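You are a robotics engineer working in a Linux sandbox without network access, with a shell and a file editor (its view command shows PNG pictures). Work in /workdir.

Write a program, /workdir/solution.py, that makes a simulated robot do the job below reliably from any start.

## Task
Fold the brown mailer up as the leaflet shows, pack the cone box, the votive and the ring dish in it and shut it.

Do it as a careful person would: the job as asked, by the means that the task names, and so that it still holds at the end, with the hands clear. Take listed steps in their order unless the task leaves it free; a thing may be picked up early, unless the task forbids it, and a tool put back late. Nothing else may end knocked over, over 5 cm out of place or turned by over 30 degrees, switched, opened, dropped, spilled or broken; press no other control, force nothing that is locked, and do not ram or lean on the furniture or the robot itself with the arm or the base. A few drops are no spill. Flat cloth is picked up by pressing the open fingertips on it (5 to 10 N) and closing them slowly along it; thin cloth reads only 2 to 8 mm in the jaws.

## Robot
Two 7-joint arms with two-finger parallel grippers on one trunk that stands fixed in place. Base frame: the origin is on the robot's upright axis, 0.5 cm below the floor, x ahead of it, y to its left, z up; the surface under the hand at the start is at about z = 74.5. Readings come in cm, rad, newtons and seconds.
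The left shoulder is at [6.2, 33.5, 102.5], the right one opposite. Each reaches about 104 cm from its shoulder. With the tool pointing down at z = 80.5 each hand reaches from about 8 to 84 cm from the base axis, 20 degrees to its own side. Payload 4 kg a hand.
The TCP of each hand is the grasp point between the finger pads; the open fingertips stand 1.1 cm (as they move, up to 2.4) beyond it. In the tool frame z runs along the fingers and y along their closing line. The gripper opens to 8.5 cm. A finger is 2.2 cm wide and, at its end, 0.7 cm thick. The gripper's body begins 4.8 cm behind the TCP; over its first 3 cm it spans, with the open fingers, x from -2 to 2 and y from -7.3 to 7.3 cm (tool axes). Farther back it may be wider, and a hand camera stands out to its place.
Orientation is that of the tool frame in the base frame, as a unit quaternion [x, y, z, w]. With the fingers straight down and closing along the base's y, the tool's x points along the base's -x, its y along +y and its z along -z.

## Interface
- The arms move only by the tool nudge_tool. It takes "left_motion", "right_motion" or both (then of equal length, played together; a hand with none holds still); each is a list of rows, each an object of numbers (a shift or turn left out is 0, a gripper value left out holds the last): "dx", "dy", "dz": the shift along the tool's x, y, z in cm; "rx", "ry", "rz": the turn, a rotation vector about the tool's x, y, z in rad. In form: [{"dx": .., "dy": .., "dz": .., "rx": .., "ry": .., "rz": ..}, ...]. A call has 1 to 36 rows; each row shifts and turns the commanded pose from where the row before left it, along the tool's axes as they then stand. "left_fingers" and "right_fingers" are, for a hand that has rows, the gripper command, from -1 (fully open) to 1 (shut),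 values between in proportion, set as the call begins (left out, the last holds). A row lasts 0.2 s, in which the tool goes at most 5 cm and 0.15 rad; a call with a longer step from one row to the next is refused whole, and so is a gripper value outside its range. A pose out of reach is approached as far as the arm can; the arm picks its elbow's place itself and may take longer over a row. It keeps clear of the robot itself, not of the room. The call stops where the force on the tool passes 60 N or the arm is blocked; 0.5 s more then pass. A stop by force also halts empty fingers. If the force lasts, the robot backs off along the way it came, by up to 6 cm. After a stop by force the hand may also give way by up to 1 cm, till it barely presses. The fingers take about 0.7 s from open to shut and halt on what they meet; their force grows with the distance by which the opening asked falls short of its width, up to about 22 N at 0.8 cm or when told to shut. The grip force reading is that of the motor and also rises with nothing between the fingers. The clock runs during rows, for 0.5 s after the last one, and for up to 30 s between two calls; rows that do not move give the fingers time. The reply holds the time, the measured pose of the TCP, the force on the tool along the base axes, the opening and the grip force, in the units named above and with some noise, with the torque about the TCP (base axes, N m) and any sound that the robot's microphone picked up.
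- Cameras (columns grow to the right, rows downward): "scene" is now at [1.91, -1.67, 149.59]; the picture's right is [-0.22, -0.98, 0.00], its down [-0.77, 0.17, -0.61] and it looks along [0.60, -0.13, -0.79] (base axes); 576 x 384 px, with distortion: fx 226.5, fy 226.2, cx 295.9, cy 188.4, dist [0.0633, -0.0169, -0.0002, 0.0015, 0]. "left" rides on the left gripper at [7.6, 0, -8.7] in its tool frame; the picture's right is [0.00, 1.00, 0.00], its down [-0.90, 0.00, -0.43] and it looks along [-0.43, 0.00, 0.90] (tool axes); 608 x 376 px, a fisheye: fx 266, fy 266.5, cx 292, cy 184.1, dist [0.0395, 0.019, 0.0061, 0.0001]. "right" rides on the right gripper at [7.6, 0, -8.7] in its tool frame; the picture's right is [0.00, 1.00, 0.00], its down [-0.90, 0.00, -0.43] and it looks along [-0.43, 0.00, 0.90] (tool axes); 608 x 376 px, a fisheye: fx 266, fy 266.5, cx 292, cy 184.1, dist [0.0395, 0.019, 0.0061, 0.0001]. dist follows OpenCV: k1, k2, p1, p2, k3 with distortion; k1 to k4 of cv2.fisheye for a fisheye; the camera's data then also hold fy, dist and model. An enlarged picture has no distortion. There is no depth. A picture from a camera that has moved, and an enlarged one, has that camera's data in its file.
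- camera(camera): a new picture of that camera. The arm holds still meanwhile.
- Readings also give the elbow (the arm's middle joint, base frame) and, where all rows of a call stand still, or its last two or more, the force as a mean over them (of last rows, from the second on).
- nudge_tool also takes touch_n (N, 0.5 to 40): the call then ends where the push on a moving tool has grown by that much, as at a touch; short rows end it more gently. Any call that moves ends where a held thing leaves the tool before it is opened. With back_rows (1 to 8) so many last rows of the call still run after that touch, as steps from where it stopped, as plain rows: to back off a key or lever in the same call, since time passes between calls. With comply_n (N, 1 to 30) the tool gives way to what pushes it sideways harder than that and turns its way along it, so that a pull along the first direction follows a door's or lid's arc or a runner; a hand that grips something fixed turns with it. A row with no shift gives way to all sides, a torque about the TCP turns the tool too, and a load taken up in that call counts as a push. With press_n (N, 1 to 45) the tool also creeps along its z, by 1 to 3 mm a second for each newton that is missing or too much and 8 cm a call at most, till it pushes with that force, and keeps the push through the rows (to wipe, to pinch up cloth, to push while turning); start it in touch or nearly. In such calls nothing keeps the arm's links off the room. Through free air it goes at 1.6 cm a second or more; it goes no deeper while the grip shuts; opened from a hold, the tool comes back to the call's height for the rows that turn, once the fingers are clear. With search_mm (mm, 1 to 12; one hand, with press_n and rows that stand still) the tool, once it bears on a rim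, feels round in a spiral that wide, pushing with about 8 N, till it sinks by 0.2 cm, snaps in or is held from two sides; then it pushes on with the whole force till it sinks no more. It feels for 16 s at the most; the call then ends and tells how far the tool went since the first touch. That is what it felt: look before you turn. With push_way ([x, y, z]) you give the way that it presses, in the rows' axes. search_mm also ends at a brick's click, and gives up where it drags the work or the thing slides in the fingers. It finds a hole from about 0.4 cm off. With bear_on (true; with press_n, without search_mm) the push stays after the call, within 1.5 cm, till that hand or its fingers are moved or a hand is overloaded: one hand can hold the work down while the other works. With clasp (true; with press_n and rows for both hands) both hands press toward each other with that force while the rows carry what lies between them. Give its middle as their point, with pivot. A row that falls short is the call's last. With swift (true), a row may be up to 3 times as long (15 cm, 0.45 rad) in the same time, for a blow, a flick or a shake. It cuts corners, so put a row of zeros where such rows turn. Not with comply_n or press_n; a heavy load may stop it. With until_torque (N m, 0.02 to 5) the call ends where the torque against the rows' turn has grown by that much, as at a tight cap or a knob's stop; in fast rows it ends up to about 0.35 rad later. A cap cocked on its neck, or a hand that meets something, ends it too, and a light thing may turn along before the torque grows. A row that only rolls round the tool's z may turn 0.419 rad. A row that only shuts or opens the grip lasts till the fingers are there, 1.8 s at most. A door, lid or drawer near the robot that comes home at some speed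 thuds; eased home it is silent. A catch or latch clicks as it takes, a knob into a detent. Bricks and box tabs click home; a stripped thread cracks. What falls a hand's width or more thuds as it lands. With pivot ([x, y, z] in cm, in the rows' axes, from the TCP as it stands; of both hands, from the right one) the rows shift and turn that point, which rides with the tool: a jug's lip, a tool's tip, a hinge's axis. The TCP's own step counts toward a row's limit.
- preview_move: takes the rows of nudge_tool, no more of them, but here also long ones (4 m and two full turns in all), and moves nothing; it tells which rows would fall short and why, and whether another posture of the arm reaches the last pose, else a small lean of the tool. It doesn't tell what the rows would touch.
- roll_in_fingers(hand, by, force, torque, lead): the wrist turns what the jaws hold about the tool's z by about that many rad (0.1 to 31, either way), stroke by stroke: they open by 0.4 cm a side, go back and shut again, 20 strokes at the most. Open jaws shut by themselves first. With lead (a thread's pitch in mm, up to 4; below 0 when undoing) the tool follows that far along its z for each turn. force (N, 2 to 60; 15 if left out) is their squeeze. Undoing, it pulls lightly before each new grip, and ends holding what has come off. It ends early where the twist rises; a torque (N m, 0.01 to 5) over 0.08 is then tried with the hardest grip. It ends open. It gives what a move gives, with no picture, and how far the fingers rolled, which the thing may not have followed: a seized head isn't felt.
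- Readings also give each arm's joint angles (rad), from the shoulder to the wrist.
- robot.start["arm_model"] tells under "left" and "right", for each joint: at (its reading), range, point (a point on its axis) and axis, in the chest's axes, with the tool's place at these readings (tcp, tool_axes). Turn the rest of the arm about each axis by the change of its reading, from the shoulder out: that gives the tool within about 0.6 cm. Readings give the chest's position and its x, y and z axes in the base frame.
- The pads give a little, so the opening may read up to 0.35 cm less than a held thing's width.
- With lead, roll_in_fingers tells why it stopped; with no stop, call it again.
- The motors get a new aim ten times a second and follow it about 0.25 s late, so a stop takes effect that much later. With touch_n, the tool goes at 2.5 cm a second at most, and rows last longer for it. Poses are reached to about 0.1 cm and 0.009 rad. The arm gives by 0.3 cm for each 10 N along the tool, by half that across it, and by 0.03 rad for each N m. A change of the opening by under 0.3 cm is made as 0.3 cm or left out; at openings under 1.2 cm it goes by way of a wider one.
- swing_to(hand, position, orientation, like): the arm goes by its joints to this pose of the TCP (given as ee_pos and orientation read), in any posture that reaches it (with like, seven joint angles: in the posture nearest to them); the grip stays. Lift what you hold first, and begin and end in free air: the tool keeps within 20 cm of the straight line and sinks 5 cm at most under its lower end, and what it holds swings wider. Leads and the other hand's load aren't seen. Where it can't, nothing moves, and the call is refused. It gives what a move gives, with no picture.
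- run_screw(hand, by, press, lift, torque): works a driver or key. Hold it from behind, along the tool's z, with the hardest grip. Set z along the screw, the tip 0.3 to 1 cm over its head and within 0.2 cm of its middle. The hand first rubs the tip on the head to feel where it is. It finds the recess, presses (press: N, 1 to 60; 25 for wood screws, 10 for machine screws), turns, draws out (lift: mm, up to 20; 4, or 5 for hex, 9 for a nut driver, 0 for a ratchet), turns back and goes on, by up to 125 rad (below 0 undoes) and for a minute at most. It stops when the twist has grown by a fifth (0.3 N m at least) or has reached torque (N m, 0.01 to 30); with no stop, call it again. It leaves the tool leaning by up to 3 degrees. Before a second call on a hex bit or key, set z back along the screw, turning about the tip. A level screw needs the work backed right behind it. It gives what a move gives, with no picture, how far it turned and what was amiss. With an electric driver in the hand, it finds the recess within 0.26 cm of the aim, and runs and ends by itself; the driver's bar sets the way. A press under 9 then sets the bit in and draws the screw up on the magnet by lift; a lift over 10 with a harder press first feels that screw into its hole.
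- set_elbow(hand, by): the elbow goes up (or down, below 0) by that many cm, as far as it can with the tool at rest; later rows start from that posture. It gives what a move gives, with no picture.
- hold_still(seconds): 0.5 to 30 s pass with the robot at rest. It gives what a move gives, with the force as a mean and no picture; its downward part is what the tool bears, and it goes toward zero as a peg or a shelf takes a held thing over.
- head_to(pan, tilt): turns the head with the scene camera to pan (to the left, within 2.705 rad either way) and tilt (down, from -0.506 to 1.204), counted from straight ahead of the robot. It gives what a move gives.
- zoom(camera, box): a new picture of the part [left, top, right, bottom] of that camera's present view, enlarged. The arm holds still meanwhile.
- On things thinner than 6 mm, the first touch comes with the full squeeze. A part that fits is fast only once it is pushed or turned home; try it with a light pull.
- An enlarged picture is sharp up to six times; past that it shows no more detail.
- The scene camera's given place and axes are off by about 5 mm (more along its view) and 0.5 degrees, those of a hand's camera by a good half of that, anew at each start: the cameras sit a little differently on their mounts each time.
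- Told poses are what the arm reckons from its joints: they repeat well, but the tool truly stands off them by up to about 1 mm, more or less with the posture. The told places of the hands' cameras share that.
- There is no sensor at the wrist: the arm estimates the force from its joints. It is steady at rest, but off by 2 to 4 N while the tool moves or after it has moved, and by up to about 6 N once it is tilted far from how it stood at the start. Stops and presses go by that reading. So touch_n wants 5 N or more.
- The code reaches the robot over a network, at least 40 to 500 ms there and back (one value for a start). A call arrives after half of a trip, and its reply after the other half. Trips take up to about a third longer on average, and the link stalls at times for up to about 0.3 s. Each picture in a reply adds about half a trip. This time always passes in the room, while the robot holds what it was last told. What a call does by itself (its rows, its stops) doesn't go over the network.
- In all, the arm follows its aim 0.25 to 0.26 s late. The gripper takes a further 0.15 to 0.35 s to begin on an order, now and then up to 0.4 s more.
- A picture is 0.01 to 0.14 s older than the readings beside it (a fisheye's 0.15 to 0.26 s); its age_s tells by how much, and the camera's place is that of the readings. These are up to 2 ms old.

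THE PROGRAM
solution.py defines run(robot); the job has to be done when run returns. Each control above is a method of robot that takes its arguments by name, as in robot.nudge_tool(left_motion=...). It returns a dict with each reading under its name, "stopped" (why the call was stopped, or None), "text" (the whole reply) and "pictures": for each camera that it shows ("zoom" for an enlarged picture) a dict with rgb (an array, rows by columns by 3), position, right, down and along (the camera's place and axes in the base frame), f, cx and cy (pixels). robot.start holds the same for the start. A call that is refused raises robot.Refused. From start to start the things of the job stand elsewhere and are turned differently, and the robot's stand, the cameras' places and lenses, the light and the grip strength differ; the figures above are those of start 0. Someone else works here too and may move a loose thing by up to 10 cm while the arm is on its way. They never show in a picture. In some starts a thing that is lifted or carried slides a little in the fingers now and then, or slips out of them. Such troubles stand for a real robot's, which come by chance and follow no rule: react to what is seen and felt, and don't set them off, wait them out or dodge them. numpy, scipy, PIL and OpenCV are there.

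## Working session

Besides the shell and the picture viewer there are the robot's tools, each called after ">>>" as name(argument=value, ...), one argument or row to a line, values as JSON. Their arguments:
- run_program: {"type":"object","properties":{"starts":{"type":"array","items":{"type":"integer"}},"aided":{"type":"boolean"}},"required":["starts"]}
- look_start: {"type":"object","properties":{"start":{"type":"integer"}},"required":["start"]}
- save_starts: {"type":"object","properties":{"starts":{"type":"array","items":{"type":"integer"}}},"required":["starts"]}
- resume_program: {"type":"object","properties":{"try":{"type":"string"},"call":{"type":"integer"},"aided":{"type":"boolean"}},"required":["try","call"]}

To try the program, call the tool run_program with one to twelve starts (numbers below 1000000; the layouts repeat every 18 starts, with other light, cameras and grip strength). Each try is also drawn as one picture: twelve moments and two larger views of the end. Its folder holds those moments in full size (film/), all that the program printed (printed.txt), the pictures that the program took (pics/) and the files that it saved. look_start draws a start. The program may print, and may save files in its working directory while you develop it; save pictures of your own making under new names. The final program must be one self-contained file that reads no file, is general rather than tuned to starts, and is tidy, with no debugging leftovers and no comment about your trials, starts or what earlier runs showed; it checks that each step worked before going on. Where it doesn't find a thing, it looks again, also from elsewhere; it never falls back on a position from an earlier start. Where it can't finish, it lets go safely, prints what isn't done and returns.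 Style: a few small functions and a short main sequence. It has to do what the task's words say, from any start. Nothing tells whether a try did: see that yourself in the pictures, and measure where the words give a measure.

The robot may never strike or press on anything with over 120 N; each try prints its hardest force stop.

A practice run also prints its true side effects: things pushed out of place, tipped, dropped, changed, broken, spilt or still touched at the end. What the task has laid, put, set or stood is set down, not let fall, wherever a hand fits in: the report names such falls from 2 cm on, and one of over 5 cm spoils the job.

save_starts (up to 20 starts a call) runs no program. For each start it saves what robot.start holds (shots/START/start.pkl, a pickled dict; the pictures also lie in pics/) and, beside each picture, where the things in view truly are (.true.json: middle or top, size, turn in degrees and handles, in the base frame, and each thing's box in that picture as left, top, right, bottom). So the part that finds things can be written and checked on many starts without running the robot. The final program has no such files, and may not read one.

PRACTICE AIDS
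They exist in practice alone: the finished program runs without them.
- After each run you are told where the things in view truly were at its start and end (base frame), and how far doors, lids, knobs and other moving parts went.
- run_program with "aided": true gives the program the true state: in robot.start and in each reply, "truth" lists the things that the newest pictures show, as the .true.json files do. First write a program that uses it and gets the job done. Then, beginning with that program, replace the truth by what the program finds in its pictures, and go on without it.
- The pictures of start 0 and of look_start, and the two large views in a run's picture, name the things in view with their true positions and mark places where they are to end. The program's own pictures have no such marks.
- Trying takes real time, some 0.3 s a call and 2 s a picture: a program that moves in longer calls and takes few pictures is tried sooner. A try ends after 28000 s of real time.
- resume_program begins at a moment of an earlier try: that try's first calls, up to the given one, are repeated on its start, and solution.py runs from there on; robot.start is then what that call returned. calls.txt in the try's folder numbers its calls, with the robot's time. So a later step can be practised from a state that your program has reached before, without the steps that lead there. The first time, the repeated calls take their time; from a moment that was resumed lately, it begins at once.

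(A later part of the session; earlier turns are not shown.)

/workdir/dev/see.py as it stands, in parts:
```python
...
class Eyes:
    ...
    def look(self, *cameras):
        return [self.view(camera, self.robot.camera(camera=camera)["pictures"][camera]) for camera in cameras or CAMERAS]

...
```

```bash
cd /workdir; cat > dev/s <<'E'
#!/bin/bash
# short summary of a run
/workdir/dev/l "$@" | grep -E 'runs/|  check|slide by|heard|Trouble:|Error|REFUSED|close look|END' | sed 's/.*runs\//\n/; s/fold_//; s/check //; s/  */ /g; s/\[ /[/g; s/ 0\. *\]/]/; s/! heard://; s/-1\.00/ok/; s/close look.*/pick/; s/\(slide by [^]]*\]\).*/\1/; s/click, click/CC/' | grep -v -E ' ok$' | tr '\n' ';' | sed 's/;;/\n/g'; echo
E
dev/s
```

```text
;073_start36; slide by [6.9 8.8]; slide by [-0.65 2.01]; slide by [-0.35 0.26];  CC;  CC; pick; pick; pick; slide by [-1.56 1.88]; shut_lid 0.00;END lbe=90 liw=89 llw=90 low=90 lwt=90 M=-3.8,0.2,0.2y5t0 lfe=90 rfe=90 riw=95 row=90 rwt=85 rbe=90 bw=91 fw=89 l=71 rlw=92 tf=102 ring=-0.3,-4.3,1.3t0 voti=-0.9,4.3,1.5t0 cone=-6.6,-0.3,1.4t0
073_start37; slide by [2.89 17.25]; slide by [-0.43 1.81];  CC;  CC; pick; pick; pick;  crack; slide by [-1.1 1.43]; shut_lid 0.00;END fw=89 lfe=90 liw=86 low=90 lwt=93 rbe=90 rlw=93 M=-4.0,0.2,0.2y4t0 lbe=90 riw=96 row=90 rwt=83 rfe=90 bw=91 l=91 llw=93 tf=96 ring=-1.1,-4.2,1.3t0 voti=-1.4,4.5,1.5t0 cone=-6.9,-0.1,1.4t0
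073_start38; slide by [9.87 18.63]; slide by [-1.21 2.74]; slide by [-0.51 0.46];  CC;Trouble: the left side's tabs did not click home run/trial/run/sides/lock_side;END lbe=75 lfe=87 liw=24 low=11 lwt=1 rfe=90 M=0.0,0.5,0.2y0t0 row=90 rwt=87 rbe=90 riw=93 bw=86 fw=89 llw=0 l=0 rlw=0 tf=0
073_start39; slide by [4.82 2.2]; slide by [0.11 1.06];  CC;  CC; pick; pick; pick; pick; slide by [-1.09 0.71]; shut_lid 0.00;END lbe=90 liw=86 low=90 lwt=93 riw=90 rwt=90 M=-3.8,0.2,0.2y2t0 lfe=90 row=90 rfe=90 bw=91 fw=89 l=91 llw=92 rbe=90 rlw=93 tf=95 ring=-1.0,-4.2,1.3t0 voti=-1.2,4.5,1.5t0 cone=-6.8,0.2,1.4t0
073_start42; front_wall 0.00; front_ear 0.00; back_ear 0.00; crease_side 0.00; slide by [11.87 6.09]; slide by [0.24 1.45];  CC;  CC;Trouble: the left side's tabs did not click home run/trial/run/sides/lock_side;END bw=89 fw=89 lbe=90 lfe=90 liw=87 llw=0 low=90 lwt=93 rfe=90 row=90 M=-0.2,0.5,0.2y0t0 rbe=90 rwt=88 riw=91 l=1 rlw=0 tf=0 ring=11.1,-25.7,1.0t0 cone=6.4,-24.2,1.1t0
073_start43; slide by [3.07 16.59]; slide by [-0.48 1.95]; slide by [-0.19 0.09];  CC;  CC;Trouble: the left side's tabs did not click home run/trial/run/sides/lock_side;END bw=90 lbe=90 lfe=90 liw=86 llw=0 low=90 lwt=93 M=0.0,0.8,0.2y0t0 fw=90 rfe=90 riw=97 row=90 rwt=82 rbe=90 l=0 rlw=0 tf=0
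073_start44; front_wall 1.00; slide by [13.63 2.95]; slide by [0.41 0.39];  CC;Trouble: the right side's tabs did not click home run/trial/run/sides/lock_side;END bw=88 fw=88 lbe=91 lfe=87 liw=22 low=43 lwt=1 M=-0.5,0.5,0.2y-1t0 rbe=90 rlw=0 rwt=94 riw=86 row=90 rfe=90 llw=0 l=0 tf=0 cone=28.0,-17.5,1.1t0
073_start46; slide by [-3.46 -7.65]; slide by [-1.01 -0.75];Trouble: the right side's tabs did not click home run/trial/run/sides/lock_side;END liw=24 low=39 lwt=1 rfe=88 riw=58 row=62 rwt=18 M=2.2,1.0,3.0y7t29 lbe=91 lfe=87 bw=61 fw=66 l=0 llw=0 rbe=92 rlw=0 cone=10.9,-27.4,1.1t0 tf=0
073_start47; front_wall -0.59; slide by [9.13 0.73]; slide by [-0.41 1.12];  CC;  CC; pick; pick; pick; slide by [-0.99 1.16]; shut_lid 0.00;END bw=91 lbe=90 liw=86 llw=94 low=90 lwt=94 l=65 riw=94 tf=103 M=-4.0,0.2,0.2y4t0 lfe=90 rwt=85 rfe=90 row=90 rbe=90 fw=89 rlw=91 ring=-1.2,-4.1,1.2t0 voti=-1.7,4.6,1.4t0 cone=-7.4,0.1,1.3t0
073_start48; slide by [-5.69 -3.03]; slide by [-0.69 -0.34];  CC;Trouble: the left hand was stopped: stopped in row 3 (left hand): the force on the tool passed its limit at 65 N (the readings are from after the stop); the commanded pose is now the measured one sides/lock_side/<genexpr>/roll_side/move;END liw=6 low=49 lwt=80 rfe=90 riw=91 row=90 rwt=88 M=0.0,0.5,0.2y-1t0 lfe=86 lbe=91 bw=87 fw=88 l=0 llw=0 rbe=90 rlw=0 tf=-1
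073_start50; front_wall 1.00; front_wall 1.00;Trouble: the left arm has no room for its next move trial/run/sides/hold_wall/reach;END bw=41 fw=78 lfe=87 l=0 rbe=88 rfe=-1 riw=0 rlw=0 row=0 rwt=0 tf=0 M=1.0,0.5,4.2y-2t40 liw=27 low=41 lwt=1 lbe=93 llw=0 voti=14.1,23.9,1.1t0
073_start52; slide by [17.25 3.3]; slide by [-0.32 1.13];  CC;  CC; pick; pick; pick; pick; pick; slide by [-0.27 3.66]; shut_lid 0.00;END bw=91 fw=89 lbe=90 llw=95 low=90 l=91 rbe=90 rfe=90 riw=92 row=90 rwt=88 M=-3.8,0.2,0.2y5t0 lfe=90 liw=86 lwt=93 rlw=92 tf=95 ring=-0.9,-4.1,1.4t0 voti=-1.5,4.8,1.6t0 cone=-6.4,-0.3,1.5t0;
```

```bash
cd /workdir
dev/l 73 37 | grep -B7 -A5 crack | cut -c1-170; for s in 36 39 47 52; do dev/l 73 $s | grep -E 'pick G.*w6' | cut -c1-150; done; dev/l 73 36 | grep -E 'tip_lid|shut_lid' | cut -c1-150;  dev/l 73 39 | grep -E 'tip_lid|shut_lid' | cut -c1-150 | grep = 
```

```text
393 pick S r[-2.5,-22.0,28.3]w8.52/0 F[-0,-1,-0]
394 pick  r[-2.6,-22.1,9.6]w8.52/0 F[-1,-1,2]
395 pick  r[6.5,-38.1,9.6]w8.52/0 F[-1,-0,1]
  close look [  6.45 -38.21   0.  ] -4.800457246449171 52 planned [  6.54 -37.98   0.  ] -5.812451573618405
397 pick  r[6.4,-38.4,3.5]w8.52/0 F[-2,0,1]
398 pick T r[6.4,-38.3,1.1]w8.52/0 F[-2,-2,1]
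399 pick G r[6.5,-38.3,0.6]w6.28/38 F[-2,-0,2]
   ! heard: crack
400 put  r[-2.4,-22.0,8.9]w6.24/37 F[-1,-0,1] cone=-2.6,-22.1,9.3t0
401 put  r[-2.3,0.0,8.8]w6.24/38 F[-1,-1,-0] cone=-2.5,0.0,9.4t0
402 put  r[-2.8,-0.1,1.2]w6.24/38 F[0,0,1] cone=-3.0,-0.1,1.7t0
403 put T r[-2.7,-0.1,0.9]w6.24/37 F[-0,-1,0]
404 put G r[-2.8,-0.1,1.2]w7.44/0 F[-0,-1,0]
389 pick G r[3.8,-29.3,0.6]w6.84/28 F[0,-0,6] cone=3.6,-29.3,1.1t0
394 pick G r[17.0,-31.2,0.6]w6.84/34 F[3,-0,2]
383 pick G r[7.0,-27.7,0.7]w6.56/30 F[-1,-1,5]
380 pick G r[-23.4,-30.4,0.7]w6.72/35 F[1,-0,3]
419 pick G r[-18.0,-15.9,0.7]w6.65/35 F[2,0,6]
496 tip_lid G l[0.0,22.0,23.4]w1.61/0 F[-1,0,1] M=0.0,0.0,0.2y0t0
497 tip_lid S l[3.2,11.0,22.4]w1.61/0 F[1,0,1]
498 tip_lid S l[6.3,0.0,21.5]w1.61/0 F[1,2,0]
499 tip_lid  l[6.3,0.0,19.5]w1.61/0 F[-0,1,1]
500 tip_lid  l[-3.5,-0.1,12.1]w1.67/2 F[-0,1,3] l=56 tf=104
501 tip_lid W l[-3.5,-0.1,12.0]w1.67/2 F[-0,0,3] r[0.0,-22.0,23.5]w0.00/24 F[1,-1,1] l=57 tf=103
502 tip_lid G l[-3.4,0.2,13.3]w8.51/0 F[2,0,1] l=37 tf=95
503 shut_lid  l[-3.5,0.1,22.9]w8.51/0 F[1,-1,0] bw=91 l=32
504 shut_lid S l[-0.8,0.0,22.7]w8.51/0 F[1,1,1]
505 shut_lid  l[-0.7,-0.1,13.0]w8.51/0 F[1,1,0]
506 shut_lid  l[0.0,0.0,11.6]w8.51/0 F[1,1,1] tf=103
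507 shut_lid G l[0.0,-0.1,11.1]w7.04/0 F[-0,1,1] l=31 tf=109 M=0.2,0.0,0.2y0t0 ring=2.9,-4.3,1.3t0 cone=-2.9,0.0,1.4t0
508 shut_lid  l[-1.1,-0.1,10.2]w7.04/2 F[1,1,4] l=44 tf=110
509 shut_lid G l[-1.0,-0.1,10.0]w6.27/2 F[1,0,4] l=47 tf=117 M=0.0,0.0,0.2y0t0
510 shut_lid  l[-1.7,-0.1,9.3]w6.51/1 F[1,0,5] l=56 tf=111
511 shut_lid G l[-1.7,-0.1,9.3]w6.51/1 F[1,0,5]
512 shut_lid  l[-2.1,-0.1,8.3]w6.51/2 F[-0,1,6] l=68 tf=108
513 shut_lid G l[-2.2,-0.1,8.3]w6.51/2 F[-0,1,6]
514 shut_lid  l[-2.3,-0.1,7.9]w6.56/3 F[3,1,4] l=73 tf=106
515 shut_lid G l[-2.4,-0.1,8.2]w7.24/0 F[1,1,2] l=69 tf=103
516 shut_lid  l[-2.9,0.0,7.5]w7.28/2 F[1,1,4] l=77 tf=100 M=-0.2,0.0,0.2y0t0
517 shut_lid G l[-3.0,-0.1,7.6]w7.88/1 F[-0,1,3]
518 shut_lid  l[-3.2,-0.1,7.3]w7.92/1 F[2,1,3] l=80 tf=98 cone=-3.4,-0.1,1.4t0
519 shut_lid G l[-3.4,0.0,7.3]w8.51/0 F[1,1,2] l=79 M=-0.5,0.2,0.2y0t0 ring=2.4,-4.4,1.3t0
520 shut_lid  l[-6.9,0.0,6.7]w8.51/0 F[2,1,3] fw=89 l=87 tf=95 M=-3.5,0.0,0.2y4t0 voti=-0.9,4.3,1.5t0 ring=-0.3,-4.3,1.3t0 cone=-6.6,-0.3,1.4t0
521 shut_lid  l[-6.9,0.0,6.4]w8.51/0 F[1,1,4] l=91 tf=94
522 shut_lid  l[-6.8,0.0,6.3]w8.56/0 F[1,1,8]
523 shut_lid  l[-6.6,0.0,6.2]w8.65/2 F[2,2,10]
524 shut_lid  l[-6.5,-0.1,6.1]w8.69/2 F[3,3,13]
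525 shut_lid  l[-6.3,-0.1,6.0]w8.65/1 F[3,4,19]
526 shut_lid  l[-6.1,-0.1,5.9]w8.60/0 F[3,5,22]
527 shut_lid  l[-5.9,-0.1,5.8]w8.56/0 F[5,5,26]
528 shut_lid  l[-5.8,-0.1,5.7]w8.51/0 F[5,7,31]
529 shut_lid W l[-5.8,-0.1,5.7]w8.51/0 F[5,6,31] r[0.0,-22.0,23.6]w0.00/23 F[1,-1,2] tf=95
  check shut_lid 0.00
499 tip_lid G l[-0.2,22.1,23.5]w1.60/0 F[-1,-1,1] M=0.0,0.2,0.2y0t0
503 tip_lid  l[-3.5,-0.3,11.9]w1.68/1 F[-0,-1,3] l=58 tf=103 M=0.2,0.2,0.2y0t0
504 tip_lid W l[-3.5,-0.2,12.0]w1.64/1 F[-1,-0,3] r[0.4,-21.8,23.5]w0.00/28 F[2,0,0] l=57
505 tip_lid G l[-3.4,0.0,13.2]w8.48/0 F[0,0,1] l=38 tf=95
506 shut_lid  l[-3.4,-0.1,22.8]w8.48/0 F[-1,0,1] l=33
507 shut_lid S l[-0.8,0.0,22.8]w8.48/0 F[-1,-1,0] bw=91
509 shut_lid  l[-0.1,0.0,11.5]w8.48/0 F[-1,-0,2] l=32 tf=100
510 shut_lid G l[0.0,0.0,11.1]w7.09/2 F[0,-0,3] l=31 rlw=93 tf=109
511 shut_lid  l[-1.2,0.0,10.1]w7.05/2 F[0,-1,4] l=47 M=0.0,0.2,0.2y0t0
512 shut_lid G l[-1.2,0.0,10.0]w6.53/1 F[-1,-0,3] l=48 tf=115 M=-0.2,0.2,0.2y0t0
513 shut_lid  l[-1.6,0.0,9.3]w6.53/2 F[2,-2,5] l=56 tf=112
515 shut_lid  l[-2.1,0.0,8.4]w6.47/2 F[0,0,5] l=68 tf=110
517 shut_lid  l[-2.4,-0.1,7.9]w6.57/4 F[1,-1,5] l=73 tf=108
518 shut_lid G l[-2.4,-0.1,8.3]w7.20/1 F[0,-2,3] l=68 tf=103
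519 shut_lid  l[-2.9,0.0,7.4]w7.24/2 F[2,0,4] l=79 tf=99
520 shut_lid G l[-3.1,0.0,7.5]w7.96/0 F[1,-1,3] l=78 tf=100 M=-0.5,0.2,0.2y0t0
521 shut_lid  l[-3.3,0.0,7.2]w8.00/2 F[2,0,5] l=82 tf=97 ring=2.1,-4.3,1.3t0
522 shut_lid G l[-3.5,-0.1,7.2]w8.52/0 F[1,-1,3] l=81
523 shut_lid  l[-7.0,0.0,6.7]w8.52/1 F[2,-2,2] fw=89 l=88 tf=95 M=-3.2,0.2,0.2y2t0 voti=-0.6,4.4,1.5t0 ring=-0.4,-4.2,1.3t0 cone=-6.2,0.1,1.4t0
524 shut_lid  l[-7.0,0.0,6.4]w8.52/2 F[0,-1,4] l=91 tf=94
530 shut_lid  l[-6.0,-0.1,5.8]w8.55/0 F[5,5,27] tf=95
```

```bash
cd /workdir; for s in 36 47 39 37 52; do dev/l 73 $s | tail -9 | head -7 | grep -v room| cut -c1-140; echo; done; dev/l 66 | tail -32 | cut -c1-130; cat dev/t8.py
```

```text
529 shut_lid W l[-5.8,-0.1,5.7]w8.51/0 F[5,6,31] r[0.0,-22.0,23.6]w0.00/23 F[1,-1,2] tf=95
530 park  l[-5.8,0.0,22.8]w8.51/0 F[-0,0,0] l=71 tf=102 M=-3.8,0.2,0.2y5t0
531 park G l[-5.7,-0.2,21.5]w0.00/24 F[0,-0,1]
532 park S l[-2.9,10.9,22.5]w0.00/23 F[1,-1,0]
533 park S l[0.1,22.0,23.5]w0.00/24 F[-1,0,-0]
534 park  l[0.1,22.0,23.5]w0.00/24 F[-1,0,-0]

522 shut_lid W l[-5.9,0.0,5.7]w8.51/0 F[6,5,31] r[-0.1,-17.1,23.6]w0.00/27 F[1,-1,-1]
523 park  l[-5.9,0.2,22.8]w8.48/0 F[0,-2,-1] l=65 tf=103 M=-4.0,0.2,0.2y4t0 voti=-1.7,4.6,1.4t0 ring=-1.2,-4.1,1.2t0 cone=-7.4,0.1,1.3t0
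524 park G l[-5.8,0.0,21.5]w0.00/25 F[-0,-2,-0]
525 park S l[-2.9,11.0,22.4]w0.00/25 F[-2,-1,0]
526 park S l[0.0,21.9,23.4]w0.00/25 F[-1,-1,0]
527 park  l[0.0,22.1,23.6]w0.00/25 F[-1,-1,-0]

532 shut_lid W l[-5.7,-0.1,5.6]w8.48/0 F[7,4,30] r[0.4,-21.8,23.5]w0.00/27 F[2,0,0]
533 park  l[-5.8,0.0,22.7]w8.48/0 F[-0,-0,0] M=-3.8,0.2,0.2y2t0 voti=-1.2,4.5,1.5t0 ring=-1.0,-4.2,1.3t0 cone=-6.8,0.2,1.4t0
534 park G l[-5.7,-0.2,21.5]w0.00/27 F[-1,-1,0]
535 park S l[-2.9,10.9,22.5]w0.00/26 F[-0,-1,0]
536 park S l[0.0,22.0,23.5]w0.00/27 F[-0,-1,1]
537 park  l[0.0,22.0,23.5]w0.00/26 F[-0,-1,1]

541 shut_lid W l[-5.9,-0.1,5.7]w8.52/0 F[7,7,29] r[-0.2,-22.0,23.6]w0.00/36 F[-1,0,0] tf=96
542 park  l[-5.9,-0.1,22.8]w8.52/0 F[-2,-0,-1] M=-4.0,0.2,0.2y4t0 voti=-1.4,4.5,1.5t0 ring=-1.1,-4.2,1.3t0 cone=-6.9,-0.1,1.4t0
543 park G l[-5.8,-0.3,21.5]w0.00/36 F[-1,-1,-2]
544 park S l[-3.0,10.9,22.5]w0.00/36 F[-0,2,-1]
545 park S l[0.0,22.0,23.5]w0.00/36 F[-1,-0,-2]
546 park  l[0.0,22.0,23.4]w0.00/36 F[-2,-0,-2]

563 shut_lid W l[-5.9,-0.1,5.7]w8.52/0 F[6,7,26] r[0.0,-22.0,23.6]w0.00/29 F[3,0,0]
564 park  l[-5.9,0.0,22.8]w8.48/0 F[2,1,-3] M=-3.8,0.2,0.2y5t0 voti=-1.5,4.8,1.6t0 ring=-0.9,-4.1,1.4t0
565 park G l[-5.8,-0.2,21.4]w0.00/28 F[2,1,-2]
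566 park S l[-2.9,10.9,22.5]w0.00/29 F[2,1,-2]
567 park S l[0.0,22.0,23.6]w0.00/29 F[0,1,-3]
568 park  l[0.1,22.0,23.4]w0.00/29 F[0,1,-2]

/workdir/runs/066_start0
350 trial W l[0.5,22.0,22.1]w3.00 F[-0,-1,-1] r[-2.8,-0.1,6.1]w8.61 F[-2,-1,5] bw=91 fw=89 liw=101 llw=95 lwt=78 l=92 rfe=90 riw=8
351 trial  r[-2.6,0.0,6.0]w8.64 F[2,-2,8]
352 trial W l[0.5,22.0,22.1]w3.00 F[-0,-1,-1] r[-2.6,0.0,6.0]w8.67 F[2,-2,8] fw=90
353 trial  r[-2.8,0.0,6.9]w8.53 F[-0,-1,1] l=82
354 trial W l[0.5,22.0,22.1]w3.00 F[-0,-1,-1] r[-2.8,0.0,6.9]w8.53 F[-0,-1,1]
355 trial  r[-2.4,0.0,5.8]w8.64 F[1,0,15] l=92
356 trial W l[0.5,22.0,22.1]w3.00 F[-0,-1,-1] r[-2.4,0.0,5.8]w8.64 F[1,0,15]
357 trial  r[-2.8,-0.1,6.8]w8.48 F[-0,-0,1] l=89
358 trial W l[0.5,22.0,22.1]w3.00 F[-0,-1,-1] r[-2.8,-0.1,6.8]w8.48 F[-0,-0,1]
359 trial  r[-2.1,0.0,5.7]w8.61 F[2,-2,22] l=92
360 trial W l[0.4,22.0,22.1]w3.00 F[-0,-1,-1] r[-2.1,0.0,5.7]w8.61 F[2,-2,22]
361 trial  r[-2.9,-0.1,6.8]w8.48 F[0,-0,-1] l=91
362 trial W l[0.5,22.0,22.1]w3.00 F[-0,-1,-1] r[-2.9,0.0,6.8]w8.48 F[0,-0,-1]
363 trial  r[-2.1,0.0,5.7]w8.64 F[-1,-4,32] l=92
364 trial W l[0.4,22.0,22.1]w3.00 F[-0,-1,-1] r[-2.1,0.0,5.7]w8.64 F[-1,-4,32]
365 trial  r[-2.9,0.0,6.8]w8.48 F[-1,-2,-2] l=91
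366 trial W l[0.5,22.0,22.1]w3.00 F[-0,-1,-1] r[-2.9,0.0,6.8]w8.48 F[-1,-2,-2]
367 trial  r[-2.1,0.0,5.7]w8.64 F[-1,-1,30] l=92
368 trial W l[0.4,22.0,22.1]w3.00 F[-0,-1,-1] r[-2.1,0.0,5.7]w8.64 F[-1,-1,30]
369 trial  r[-2.9,0.0,6.8]w8.48 F[-1,-1,-1] l=91
370 trial W l[0.5,22.0,22.1]w3.00 F[-0,-1,-1] r[-2.9,0.0,6.8]w8.48 F[-1,-1,-1]
371 trial  r[-2.8,-0.1,21.6]w8.48 F[2,-1,1]
372 trial W l[0.5,22.0,22.1]w3.00 F[-0,-1,-1] r[-2.8,-0.1,21.6]w8.48 F[2,-1,1]
def trial(g):
    g.wait(0.5); true_frame(g); g.ride('left'); g.travel=27
    hand='right'; side=-1
    def finger(u, v, z, gap, lean):
        return tips_at((u, side * v, z), tool(0, u=-lean), gap, side * Y)
    g.robot.camera(camera='right'); g.robot.camera(camera='left')
    g.grip(hand, 4.1)
    log(g.state['text'])
    g.wait(2)
    g.grip(hand, 4.1)
    g.grip(hand, 3.2)
    g.robot.camera(camera='right'); g.robot.camera(camera='left')
```

```bash
cd /workdir; for s in 50 46 39; do dev/l 73 $s | sed -n '/hold_wall G/,/slide by/p' | grep -v -E 'room|park| S ' | cut -c1-150 | head -27; echo; done
```

```text
180 hold_wall G l[3.8,1.5,9.1]w3.47/0 F[0,-1,-0]
183 hold_wall  l[-7.1,3.1,5.1]w3.47/0 F[-0,-1,-1]
184 hold_wall  l[-6.1,3.0,3.0]w3.47/0 F[0,-1,-0]
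185 hold_wall G l[-6.1,3.1,2.8]w1.28/0 F[-0,-1,0] fw=81 M=0.5,0.2,0.2y0t0
186 hold_wall  l[-6.1,3.0,1.3]w1.28/0 F[0,-1,0]
187 hold_wall T l[-6.1,3.0,0.7]w1.28/0 F[-0,-1,1]
188 pinch G l[-6.1,3.1,0.7]w0.29/25 F[1,-1,0] fw=90 M=0.2,0.2,0.2y0t0
189 hold_wall P l[-6.0,3.0,0.7]w0.29/26 F[-12,3,29]
190 raise_back_wall G r[8.8,-13.9,11.1]w3.01/0 F[-1,0,-3]
192 raise_back_wall  r[9.9,-9.3,4.6]w3.01/0 F[-0,-0,-2]
193 pinch G r[9.7,-9.2,4.6]w0.32/26 F[-0,0,-2] rbe=88
194 raise_back_wall  r[3.5,-9.4,5.0]w0.32/26 F[9,-0,-1] bw=58 rbe=89 row=1 M=0.2,0.0,0.2y-1t0
195 raise_back_wall  r[2.2,-9.2,4.0]w0.32/26 F[7,-5,3] bw=76 M=0.2,0.2,0.2y0t0
196 raise_back_wall T r[1.2,-9.2,2.8]w0.32/26 F[5,-3,4] bw=90
197 raise_back_wall  r[1.2,-9.3,2.9]w0.32/26 F[2,-2,-2] bw=89 rbe=88
198 let_go  l[-6.1,3.0,0.6]w0.32/26 F[-6,1,14] fw=89 M=0.0,0.2,0.2y0t0
199 let_go G l[-6.2,3.1,0.7]w3.47/0 F[1,-1,-0] fw=81 rbe=89 M=-0.2,0.2,0.2y0t0
200 let_go  l[-6.3,3.1,26.3]w3.47/0 F[1,-2,0] rbe=88 M=0.0,0.2,0.2y0t0
201 hold_wall  l[-6.4,3.3,26.2]w3.47/0 F[2,-2,-0]
202 let_go  l[-6.5,3.3,25.3]w3.47/0 F[1,-3,1]
203 let_go G l[-6.5,3.4,25.6]w5.00/0 F[1,-3,1] rbe=89
204 let_go  l[-6.6,3.5,26.5]w5.00/0 F[-0,-2,-1]
205 let_go  r[1.1,-9.1,2.9]w0.29/26 F[-1,-0,0] bw=88 M=-0.2,0.2,0.2y0t0
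206 let_go G r[1.0,-9.1,2.9]w1.80/0 F[-1,1,-2] bw=41 rbe=88 row=0 M=0.2,0.2,2.5y0t22
207 let_go  r[1.0,-9.2,27.0]w1.80/0 F[-1,-0,-3] fw=78 M=1.0,0.5,4.2y-2t40
END bw=41 fw=78 lfe=87 l=0 rbe=88 rfe=-1 riw=0 rlw=0 row=0 rwt=0 tf=0 M=1.0,0.5,4.2y-2t40 liw=27 low=41 lwt=1 lbe=93 llw=0 voti=14.1,23.9,1.1t0

147 hold_wall G l[4.0,1.9,10.4]w3.46/0 F[-1,1,1]
149 hold_wall  l[-7.1,3.0,5.0]w3.46/0 F[-0,-0,1]
150 hold_wall  l[-6.2,3.0,2.8]w3.46/0 F[-1,1,2]
151 hold_wall G l[-6.2,3.0,2.7]w1.29/1 F[-1,1,2] fw=80 M=0.5,0.2,0.2y-1t0
152 hold_wall  l[-6.2,3.0,1.2]w1.29/0 F[-1,1,1] fw=79
153 hold_wall T l[-6.1,3.1,0.6]w1.29/0 F[-1,1,3]
154 pinch G l[-6.2,3.0,0.7]w0.26/36 F[0,2,4] fw=90 M=0.0,0.2,0.2y0t0
155 hold_wall P l[-6.1,3.0,0.7]w0.26/36 F[-5,3,30]
156 raise_back_wall G r[8.8,-13.8,11.0]w3.00/0 F[-0,-0,2]
159 raise_back_wall  r[10.2,-9.2,4.6]w3.00/0 F[0,0,0]
160 pinch G r[10.1,-9.1,4.6]w0.33/36 F[-2,3,0] rbe=89
161 raise_back_wall  r[4.3,-10.0,6.0]w0.36/36 F[11,-4,6] bw=43 rbe=88 row=1 M=-0.8,-0.2,0.2y-4t0
162 raise_back_wall  r[3.8,-9.5,5.7]w0.33/36 F[7,-4,19] bw=57 M=0.0,0.0,0.2y-2t0
163 raise_back_wall T r[3.6,-9.4,5.5]w0.33/36 F[3,2,1] bw=61 M=0.0,0.2,0.2y-2t0
164 raise_back_wall  r[3.6,-9.4,5.9]w0.26/36 F[0,3,0] bw=59 fw=92 M=0.0,0.2,0.5y-1t2
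165 let_go  l[-6.1,2.9,0.6]w0.33/35 F[1,-3,7] M=0.0,0.0,0.5y-1t2
166 let_go G l[-6.1,2.9,0.7]w3.46/0 F[-0,-0,2] fw=79 M=0.2,0.0,0.5y-1t2
167 let_go  l[-6.2,3.0,26.9]w3.46/0 F[-0,-1,0] M=0.0,0.0,0.5y-1t2
169 hold_wall  l[2.2,8.8,5.1]w3.46/0 F[-1,1,2]
170 hold_wall  l[2.2,8.8,2.9]w3.46/0 F[0,0,1]
171 hold_wall G l[2.2,8.8,2.8]w1.29/0 F[0,0,1]
172 hold_wall  l[2.2,8.8,1.3]w1.29/0 F[-1,0,1]
173 hold_wall T l[2.3,8.7,0.7]w1.29/0 F[-1,-1,3] bw=60 low=38 M=0.0,0.0,0.5y-2t1
174 pinch G l[2.3,8.8,0.6]w0.33/36 F[-1,-2,2] lbe=97 rbe=87 M=0.0,0.2,0.5y-2t1
175 hold_wall P l[2.3,8.7,0.5]w0.33/35 F[-9,2,29] bw=61
176 let_go  r[3.4,-9.5,5.8]w0.33/36 F[4,1,1]
177 let_go G r[3.2,-9.4,5.7]w3.00/0 F[1,2,1] lbe=96 M=0.0,0.0,0.2y-2t0

144 hold_wall G l[3.4,1.8,10.4]w3.48/0 F[-0,0,-0]
146 hold_wall  l[-7.1,3.0,5.1]w3.48/0 F[-1,-1,0]
147 hold_wall  l[-6.2,3.1,2.9]w3.48/0 F[-0,-1,0]
148 hold_wall G l[-6.2,3.0,2.7]w1.27/0 F[-0,-0,0] M=0.5,0.5,0.2y0t0
149 hold_wall  l[-6.1,3.0,1.3]w1.27/0 F[0,-1,1]
150 hold_wall T l[-6.1,3.0,0.7]w1.27/0 F[-0,-0,2]
151 pinch G l[-6.1,3.0,0.7]w0.29/30 F[-1,-1,4] fw=90 M=0.0,0.5,0.2y0t0
152 hold_wall P l[-6.1,3.0,0.7]w0.29/30 F[-5,7,31] M=0.0,0.2,0.2y0t0
153 raise_back_wall G r[8.7,-14.0,11.0]w3.00/0 F[2,0,1]
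156 raise_back_wall  r[9.8,-9.3,4.6]w3.00/0 F[1,-1,-0]
157 pinch G r[9.7,-9.2,4.6]w0.33/30 F[1,1,-0] rbe=88
158 raise_back_wall  r[3.6,-9.6,5.4]w0.33/30 F[10,-2,6] bw=54 row=1 M=-0.5,0.0,0.2y-2t0
159 raise_back_wall  r[2.5,-9.3,4.5]w0.33/30 F[6,-3,13] bw=70 M=0.0,0.2,0.2y-1t0
160 raise_back_wall T r[1.4,-9.3,3.1]w0.33/30 F[1,-1,14] bw=86
161 raise_back_wall  r[1.4,-9.2,3.1]w0.29/30 F[0,0,6]
162 let_go  l[-6.2,3.0,0.7]w0.33/29 F[2,1,7]
163 let_go G l[-6.2,3.0,0.8]w3.48/0 F[-1,-1,1] fw=80
164 let_go  l[-6.4,3.0,26.9]w3.48/0 F[1,-1,-0]
166 hold_wall  l[2.3,8.8,5.1]w3.48/0 F[-2,-2,1]
167 hold_wall  l[2.2,8.8,3.0]w3.48/0 F[-1,-0,2]
168 hold_wall G l[2.2,8.8,2.8]w1.27/0 F[-0,-1,2]
169 hold_wall  l[2.2,8.9,1.4]w1.27/0 F[-0,-1,0]
170 hold_wall T l[2.3,8.8,0.7]w1.27/0 F[-1,-1,2] lbe=93 low=42
171 pinch G l[2.3,8.9,0.7]w0.29/29 F[-1,-1,1] lbe=98
172 hold_wall P l[2.4,8.7,0.7]w0.33/30 F[-8,4,28] bw=87 lbe=99 row=0
173 let_go  r[1.5,-9.3,3.3]w0.33/30 F[1,4,-4] rbe=87 M=0.0,0.2,0.5y-1t1
174 let_go G r[1.3,-9.2,3.3]w3.00/0 F[1,0,-1] M=0.0,0.2,0.2y-1t0
```

```bash
cd /workdir; dev/l 73 38 | grep -E 'low=|lbe=|slide' | cut -c1-150 | sed -n '8,24p'; echo; dev/l 73 48 | sed -n '/click/,$p' | grep -v -E 'room| S ' | grep -E '=|roll_side.*l\[' | cut -c1-150 | head -40; echo; dev/l 73 39 | sed -n '/click/,$p' | grep -E 'roll_side.*l\[' | grep -v ' S ' | grep = | cut -c1-150 | head -18
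```

```text
121 hold_down  l[3.6,1.5,1.8]w0.00/31 F[0,-0,0] liw=24 low=44
122 hold_down T l[3.6,1.5,0.9]w0.00/32 F[0,0,1] low=43
127 pry S r[0.2,-19.2,12.0]w0.00/34 F[-1,-0,2] low=42 M=0.0,0.0,0.2y0t0
171 hold_wall G l[2.2,8.8,2.8]w1.29/0 F[-1,2,0] lbe=94
174 pinch G l[2.1,8.8,0.6]w0.27/37 F[-0,2,0] lbe=99
  slide by [ 9.87 18.63  0.  ] 12.623858775063889
182 draw  l[10.3,26.4,0.6]w0.27/37 F[-5,-10,24] bw=85 lbe=87 low=4 M=12.0,16.8,0.5y23t1
  slide by [-1.21  2.74  0.  ] -10.665622982839128
188 draw  l[3.0,11.5,0.6]w0.27/36 F[-5,-12,29] lbe=86 liw=29 low=3 lwt=3 M=-0.8,2.5,0.5y-10t2
  slide by [-0.51  0.46  0.  ] -1.6608727918265067
196 fold_front_ear  r[-10.6,-11.6,2.0]w0.00/33 F[-0,1,2] low=2 row=0 M=0.2,0.2,0.5y0t1
210 pry S r[-1.0,-24.2,26.9]w0.00/34 F[-2,-1,2] low=1 M=0.2,0.5,0.2y0t0
238 roll_side  r[-2.0,-7.5,3.8]w4.84/1 F[1,1,2] fw=80 low=0 rfe=89 riw=74 row=88 rwt=59
239 roll_side G r[-2.1,-7.4,3.7]w4.17/1 F[-3,0,1] low=1 riw=78 rwt=58
240 roll_side  r[-1.0,-8.0,2.8]w4.17/1 F[-4,2,2] low=0 riw=93 rwt=55
243 roll_side G r[2.4,-8.3,2.2]w2.22/2 F[-2,4,-0] low=1 rbe=90 riw=113 row=90 rwt=52
244 roll_side  r[2.4,-8.6,2.0]w2.26/3 F[-5,4,2] low=0 rfe=90 riw=115 rwt=54 M=0.0,0.2,0.2y0t0

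255 roll_side  r[2.5,-9.0,1.2]w0.96/7 F[-6,5,39] riw=92 rwt=88
256 roll_side  r[2.5,-9.0,1.2]w0.96/6 F[-6,5,44] riw=90 rwt=90
257 roll_side G r[2.5,-9.0,1.2]w0.93/21 F[-5,4,44] riw=89 rwt=92
258 roll_side W l[2.1,8.7,0.5]w0.31/16 F[4,4,28] r[2.5,-9.0,1.2]w0.93/21 F[-7,4,42] riw=87 rwt=94
260 roll_side G r[2.5,-9.2,1.3]w3.04/0 F[1,0,5] rwt=92
262 hold_wall  r[-2.0,-9.3,27.1]w3.04/0 F[-0,0,2] fw=87
263 hold_wall G r[-2.1,-9.3,27.1]w3.56/0 F[0,0,1] fw=88
270 hold_wall G r[-2.1,-9.2,2.7]w1.40/2 F[0,2,1] riw=88
271 hold_wall  r[-2.1,-9.2,1.4]w1.40/1 F[-0,2,4] riw=89
272 hold_wall T r[-2.1,-9.2,0.7]w1.40/1 F[1,0,2] rwt=91
275 let_go  l[2.0,8.8,0.5]w0.31/17 F[10,3,12] M=0.0,0.2,0.2y0t0
276 let_go G l[2.1,8.6,0.6]w3.04/0 F[-0,-3,1] lbe=92
278 roll_side  l[0.1,8.4,26.0]w3.01/0 F[0,0,1]
279 roll_side G l[0.1,8.4,26.0]w0.00/17 F[0,0,1]
283 roll_side  l[-2.0,21.1,6.6]w0.00/17 F[-1,0,-1]
284 roll_side  l[-1.9,5.7,4.4]w0.00/17 F[-1,-1,3] lfe=90 liw=49 low=90 lwt=80 riw=90 M=0.0,0.2,0.2y-1t0
285 roll_side W l[-1.9,5.8,4.4]w0.00/17 F[-1,-1,3] r[-2.0,-9.0,0.6]w0.93/21 F[-4,-2,30] liw=47 low=89 lwt=83
286 roll_side  l[-1.8,20.0,7.9]w0.00/17 F[-1,0,0] lfe=87 liw=26 low=51 lwt=47 M=0.0,0.2,0.2y0t0
287 roll_side G l[-1.9,20.0,8.4]w5.80/0 F[-1,-0,1]
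288 roll_side  l[-1.9,8.6,5.6]w5.83/0 F[1,-1,2] lbe=89 lfe=89 liw=37 low=88 lwt=74
289 roll_side  l[-1.9,7.8,5.5]w5.83/0 F[1,1,1] liw=36 low=89 lwt=73
290 roll_side G l[-1.9,7.8,5.3]w4.87/1 F[-1,1,2] liw=39 low=88 lwt=75
291 roll_side  l[-1.9,7.6,3.9]w4.87/2 F[-1,1,4] lbe=90 lfe=90 liw=41 low=90 lwt=84
292 roll_side G l[-1.9,7.8,3.7]w4.37/5 F[-1,5,5] liw=44 lwt=86
293 roll_side  l[-0.9,8.0,2.7]w4.15/1 F[-1,-0,0] low=89 lwt=96 M=0.0,0.2,0.2y-1t0
294 roll_side  l[-1.0,8.0,2.7]w4.15/1 F[1,0,1]
295 roll_side G l[-0.9,8.3,2.7]w3.41/5 F[-1,4,4] liw=49 low=90 lwt=98
296 roll_side  l[1.9,8.3,2.3]w3.19/1 F[0,0,0] liw=54 lwt=99 M=0.2,0.2,0.2y-2t0
297 roll_side  l[2.4,8.5,2.4]w3.25/2 F[-3,1,1] liw=55 M=0.0,0.2,0.2y-1t0
298 roll_side G l[2.5,8.7,2.3]w2.64/8 F[-3,4,2] liw=61 lwt=98
299 roll_side  l[2.5,8.7,2.3]w2.60/7 F[-3,-1,7]
300 roll_side G l[2.4,8.7,2.3]w2.51/17 F[-4,0,8] liw=66 lwt=94
301 roll_side  l[2.5,8.8,2.3]w2.36/17 F[-4,-2,13] liw=72 lwt=90
302 roll_side G l[2.5,8.8,2.4]w2.36/18 F[-4,-2,12]
303 roll_side  l[2.5,8.8,2.3]w2.36/18 F[-6,-0,18] liw=74 lwt=89
304 roll_side  l[2.5,8.8,2.4]w2.33/17 F[-7,0,23] lwt=88
305 roll_side  l[2.5,8.8,2.3]w2.33/17 F[-9,1,28] liw=76
306 roll_side  l[2.5,8.8,2.2]w2.36/17 F[-10,3,31] liw=77 lwt=86
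307 roll_side  l[2.6,8.8,2.1]w2.36/18 F[-9,4,33] liw=78
308 roll_side  l[2.6,8.8,1.9]w2.39/18 F[-8,4,35] lwt=85

251 roll_side W l[2.5,9.2,0.6]w0.29/30 F[-2,-3,28] r[2.5,-9.0,1.1]w0.96/9 F[-4,6,42] rwt=95
272 roll_side G l[2.7,10.8,26.2]w0.00/28 F[-1,-1,1] riw=89 M=0.2,0.5,0.2y0t0
275 roll_side  l[-2.0,21.0,6.5]w0.00/28 F[-1,-1,0] low=37
276 roll_side  l[-1.9,5.7,4.4]w0.00/28 F[-0,-2,4] lfe=90 liw=51 low=90 lwt=79
277 roll_side W l[-2.0,5.7,4.4]w0.00/28 F[-1,-2,3] r[-2.2,-8.9,0.5]w0.92/35 F[-3,-1,32] lfe=89 liw=49 low=89 lwt=80 M=0.0,0.5,0.2y0t0
278 roll_side  l[-1.9,19.9,7.9]w0.00/28 F[-0,-2,1] lfe=88 liw=27 low=51 lwt=45
279 roll_side G l[-1.9,19.9,8.4]w5.84/0 F[-1,-1,1] low=50 rwt=91
280 roll_side  l[-1.9,8.5,5.6]w5.84/0 F[-1,-2,3] lbe=90 lfe=90 liw=39 low=90 lwt=72
281 roll_side  l[-1.9,7.8,5.5]w5.84/0 F[-0,-0,2] lfe=89 liw=38 low=88 lwt=71
282 roll_side G l[-1.9,7.7,5.4]w4.64/1 F[-2,-1,1] lfe=90 liw=40 low=90 lwt=73
283 roll_side  l[-1.9,7.6,4.4]w4.97/1 F[0,0,3] liw=42 lwt=78
284 roll_side  l[-1.9,7.7,3.9]w4.68/3 F[-0,4,5] liw=44 lwt=83
285 roll_side G l[-1.8,7.9,3.7]w4.24/5 F[1,6,5] lbe=91 lfe=91 liw=43 lwt=88
286 roll_side  l[-1.1,8.0,2.7]w4.12/1 F[-3,-0,2] lfe=90 liw=45 lwt=96 M=0.0,0.2,0.2y0t0
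288 roll_side G l[-0.9,8.4,2.7]w3.28/4 F[-3,4,5] lbe=90 liw=50 lwt=99 M=0.2,0.2,0.2y0t0
289 roll_side  l[1.1,8.3,2.4]w3.16/1 F[-3,-0,3] liw=53 M=0.2,0.2,0.2y-1t0
290 roll_side  l[2.5,8.5,2.4]w3.16/1 F[-3,-0,4] liw=55 M=0.2,0.5,0.2y0t0
291 roll_side G l[2.5,8.7,2.3]w2.60/13 F[-4,3,4] liw=64 lwt=96
```

```bash
cd /workdir; cat > dev/m.py <<'E'
#!/usr/bin/env python3
"""montage: m.py run_start pattern,pattern [cols] [scale] [crop l,t,r,b]"""
import sys,glob,os
from PIL import Image,ImageDraw
a=sys.argv[1:]+['']*4
r,s=a[0].split('_'); d=f'/workdir/runs/{int(r):03d}_start{s}'
fs=[f for p in a[1].split(',') for f in sorted(glob.glob(d+('/film/' if p[0]=='f' else '/pics/')+p.lstrip('f')+'*.png'))]
cols=int(a[2] or min(2,len(fs))); sc=float(a[3] or 1); ims=[]
for f in fs:
    im=Image.open(f).convert('RGB')
    if a[4]: im=im.crop(eval(a[4]))
    im=im.resize((int(im.width*sc),int(im.height*sc)),Image.LANCZOS); ImageDraw.Draw(im).text((3,3),os.path.basename(f)[:-4],fill=(255,255,0)); ims.append(im)
w,h=max(i.width for i in ims),max(i.height for i in ims)
W=Image.new('RGB',(w*cols,h*((len(fs)+cols-1)//cols)))
for k,im in enumerate(ims): W.paste(im,(w*(k%cols),h*(k//cols)))
W.save('/workdir/tmp/a.png'); print(d,len(fs))
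E
ls runs/073_start38/pics/*.png | sed 's/.*\///' | tr '\n' ' ' | tail -c 300; dev/l 73 38 | sed -n '/^175 /,/^190 /p' | cut -c1-140
```

```text
_scene.png 099_left.png 100_right.png 101_scene.png 116_left.png 117_right.png 118_scene.png 137_left.png 138_right.png 139_scene.png 153_left.png 154_right.png 155_scene.png 172_right.png 173_left.png 174_scene.png 220_right.png 221_scene.png 226_right.png 227_scene.png 244_right.png 262_right.png 175 hold_wall P l[2.2,8.7,0.6]w0.27/37 F[-8,10,29] M=0.0,0.2,0.2y-1t0
176 let_go  r[1.6,-9.3,3.4]w0.27/37 F[-1,1,-3] bw=86 M=0.0,0.0,0.2y-2t1
177 let_go G r[1.6,-9.2,3.6]w3.00/0 F[-1,-1,1] M=0.0,0.0,0.2y-1t0
178 let_go  r[1.4,-9.4,27.4]w3.00/0 F[0,0,0]
179 park G r[1.4,-9.4,27.3]w0.00/34 F[-0,-1,0] M=0.0,0.2,0.2y-1t0
   room 5.7 1 [-0.49  0.08 -0.2   1.77 -0.11  1.31  1.76]
180 park S r[0.0,-17.0,29.0]w0.00/34 F[-1,-1,1]
181 park  r[0.0,-17.0,29.0]w0.00/34 F[-1,-1,1]
  slide by [ 9.87 18.63  0.  ] 12.623858775063889
182 draw  l[10.3,26.4,0.6]w0.27/37 F[-5,-10,24] bw=85 lbe=87 low=4 M=12.0,16.8,0.5y23t1
183 draw P l[2.3,8.8,0.6]w0.31/36 F[-8,-7,31] M=2.0,-1.0,0.5y11t1
   room 8.4 1 [-0.15  0.45 -0.17  1.29 -0.14  1.42  1.66]
184 park S r[0.0,-22.1,28.9]w0.00/34 F[0,-1,1]
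185 park  r[-0.1,-22.0,29.1]w0.00/34 F[-1,-1,2] M=2.0,-1.0,0.2y11t1
  slide by [-1.21  2.74  0.  ] -10.665622982839128
188 draw  l[3.0,11.5,0.6]w0.27/36 F[-5,-12,29] lbe=86 liw=29 low=3 lwt=3 M=-0.8,2.5,0.5y-10t2
189 draw P l[2.4,9.8,0.6]w0.27/36 F[-3,-11,29] bw=86 M=0.5,0.2,0.5y1t1
   room 14.3 1 [-0.15  0.48 -0.22  1.25 -0.11  1.43  1.64]
190 park S r[0.0,-22.0,29.0]w0.00/33 F[-1,-1,2] M=0.2,0.2,0.5y1t1
```

```bash
cd /workdir; dev/m.py 73_38 174_scene,221_scene,220_right,226_right 2 1
```

```text
/workdir/runs/073_start38 4
```

View /workdir/tmp/a.png

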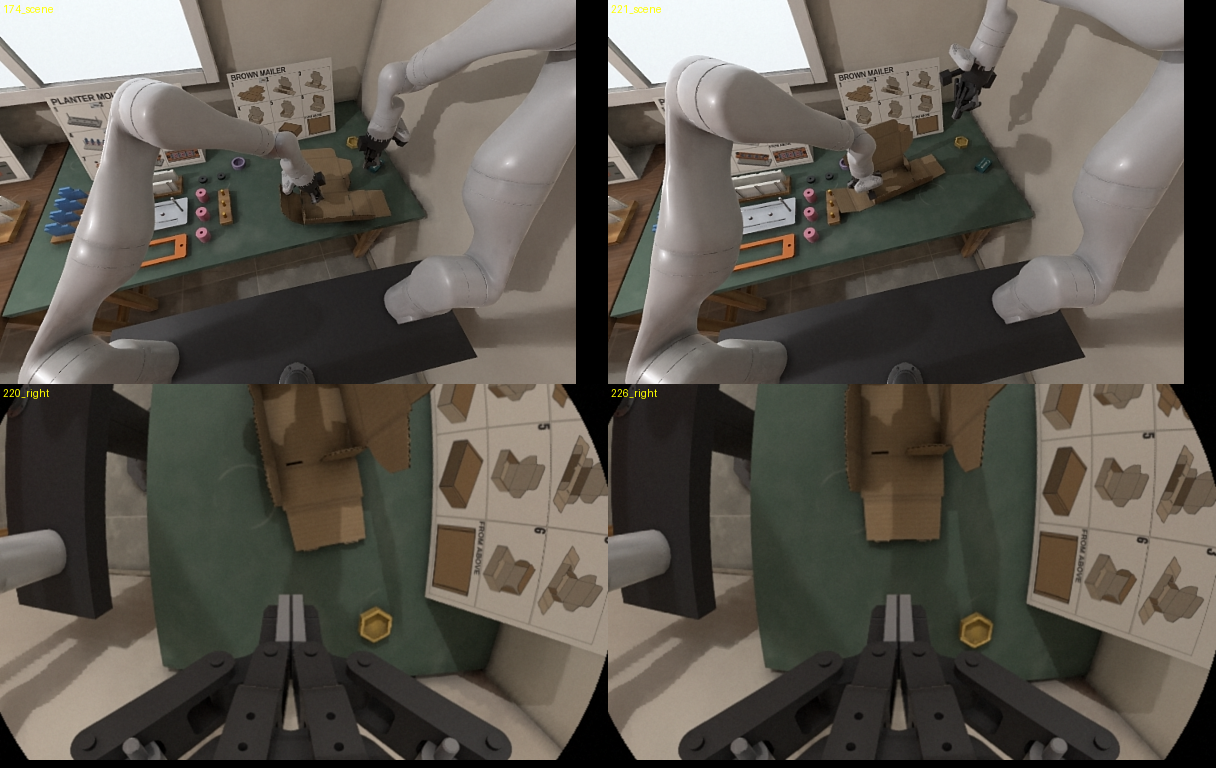

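```bash
cd /workdir; for s in 36 37 39 42 43 44 47 48 52; do echo $s $(dev/l 73 $s | sed '/ draw /q' | head -n -1 | grep -o 'low=[0-9]*' | tail -1); dev/l 73 $s | grep -E ' draw  l' | cut -c1-130;  dev/l 73 $s | sed '/roll_side S l/q' | grep -o 'low=[0-9]*' | tail -1; done
```

```text
36 low=40
180 draw  l[8.8,16.4,0.6]w0.33/24 F[-7,-7,24] bw=86 fw=79 lbe=93 low=38 l=0 M=7.2,7.2,0.5y5t1
186 draw  l[2.3,11.0,0.6]w0.29/24 F[0,-11,26] M=-0.2,2.0,0.5y-2t1
low=31
37 low=41
187 draw  l[-0.5,24.1,0.6]w0.33/39 F[-0,-12,27] bw=89 fw=79 lbe=95 M=4.2,16.2,0.5y45t1
low=31
39 low=42
179 draw  l[7.6,10.1,0.6]w0.29/30 F[-12,-4,28] fw=79 lbe=96 l=1 M=4.8,1.5,0.5y-4t0
low=33
42 low=43
173 draw  l[13.0,13.9,0.5]w0.32/21 F[-9,-3,25] bw=87 fw=79 lbe=96 l=1 M=11.2,5.0,0.2y4t1 ring=24.5,-19.9,1.0t0 cone=19.5,-19.1,1.1
low=34
43 low=41
180 draw  l[4.1,24.2,0.6]w0.32/24 F[-2,-9,28] lbe=95 lfe=86 M=4.0,15.0,0.5y13t1
186 draw  l[2.4,11.0,0.6]w0.28/24 F[0,-11,29] fw=78 M=0.0,2.2,0.5y-2t1
low=32
44 low=43
199 draw  l[13.0,11.3,0.6]w0.29/34 F[-9,-3,27] fw=79 lbe=100 M=13.0,2.5,0.2y16t0 cone=28.0,-17.5,1.1t0
low=43
47 low=41
181 draw  l[13.2,8.0,0.6]w0.29/28 F[-13,0,26] fw=78 lbe=94 l=1 M=9.2,-0.2,0.2y-12t1
low=32
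48 low=37
190 draw  l[-0.8,5.3,0.6]w0.28/16 F[8,7,24] low=38 M=-4.5,-2.5,0.2y-13t0
low=38
52 low=41
179 draw  l[22.0,10.2,0.6]w0.27/32 F[-10,-1,27] fw=79 lbe=95 low=42 M=17.2,2.5,0.5y-18t1
low=32
```

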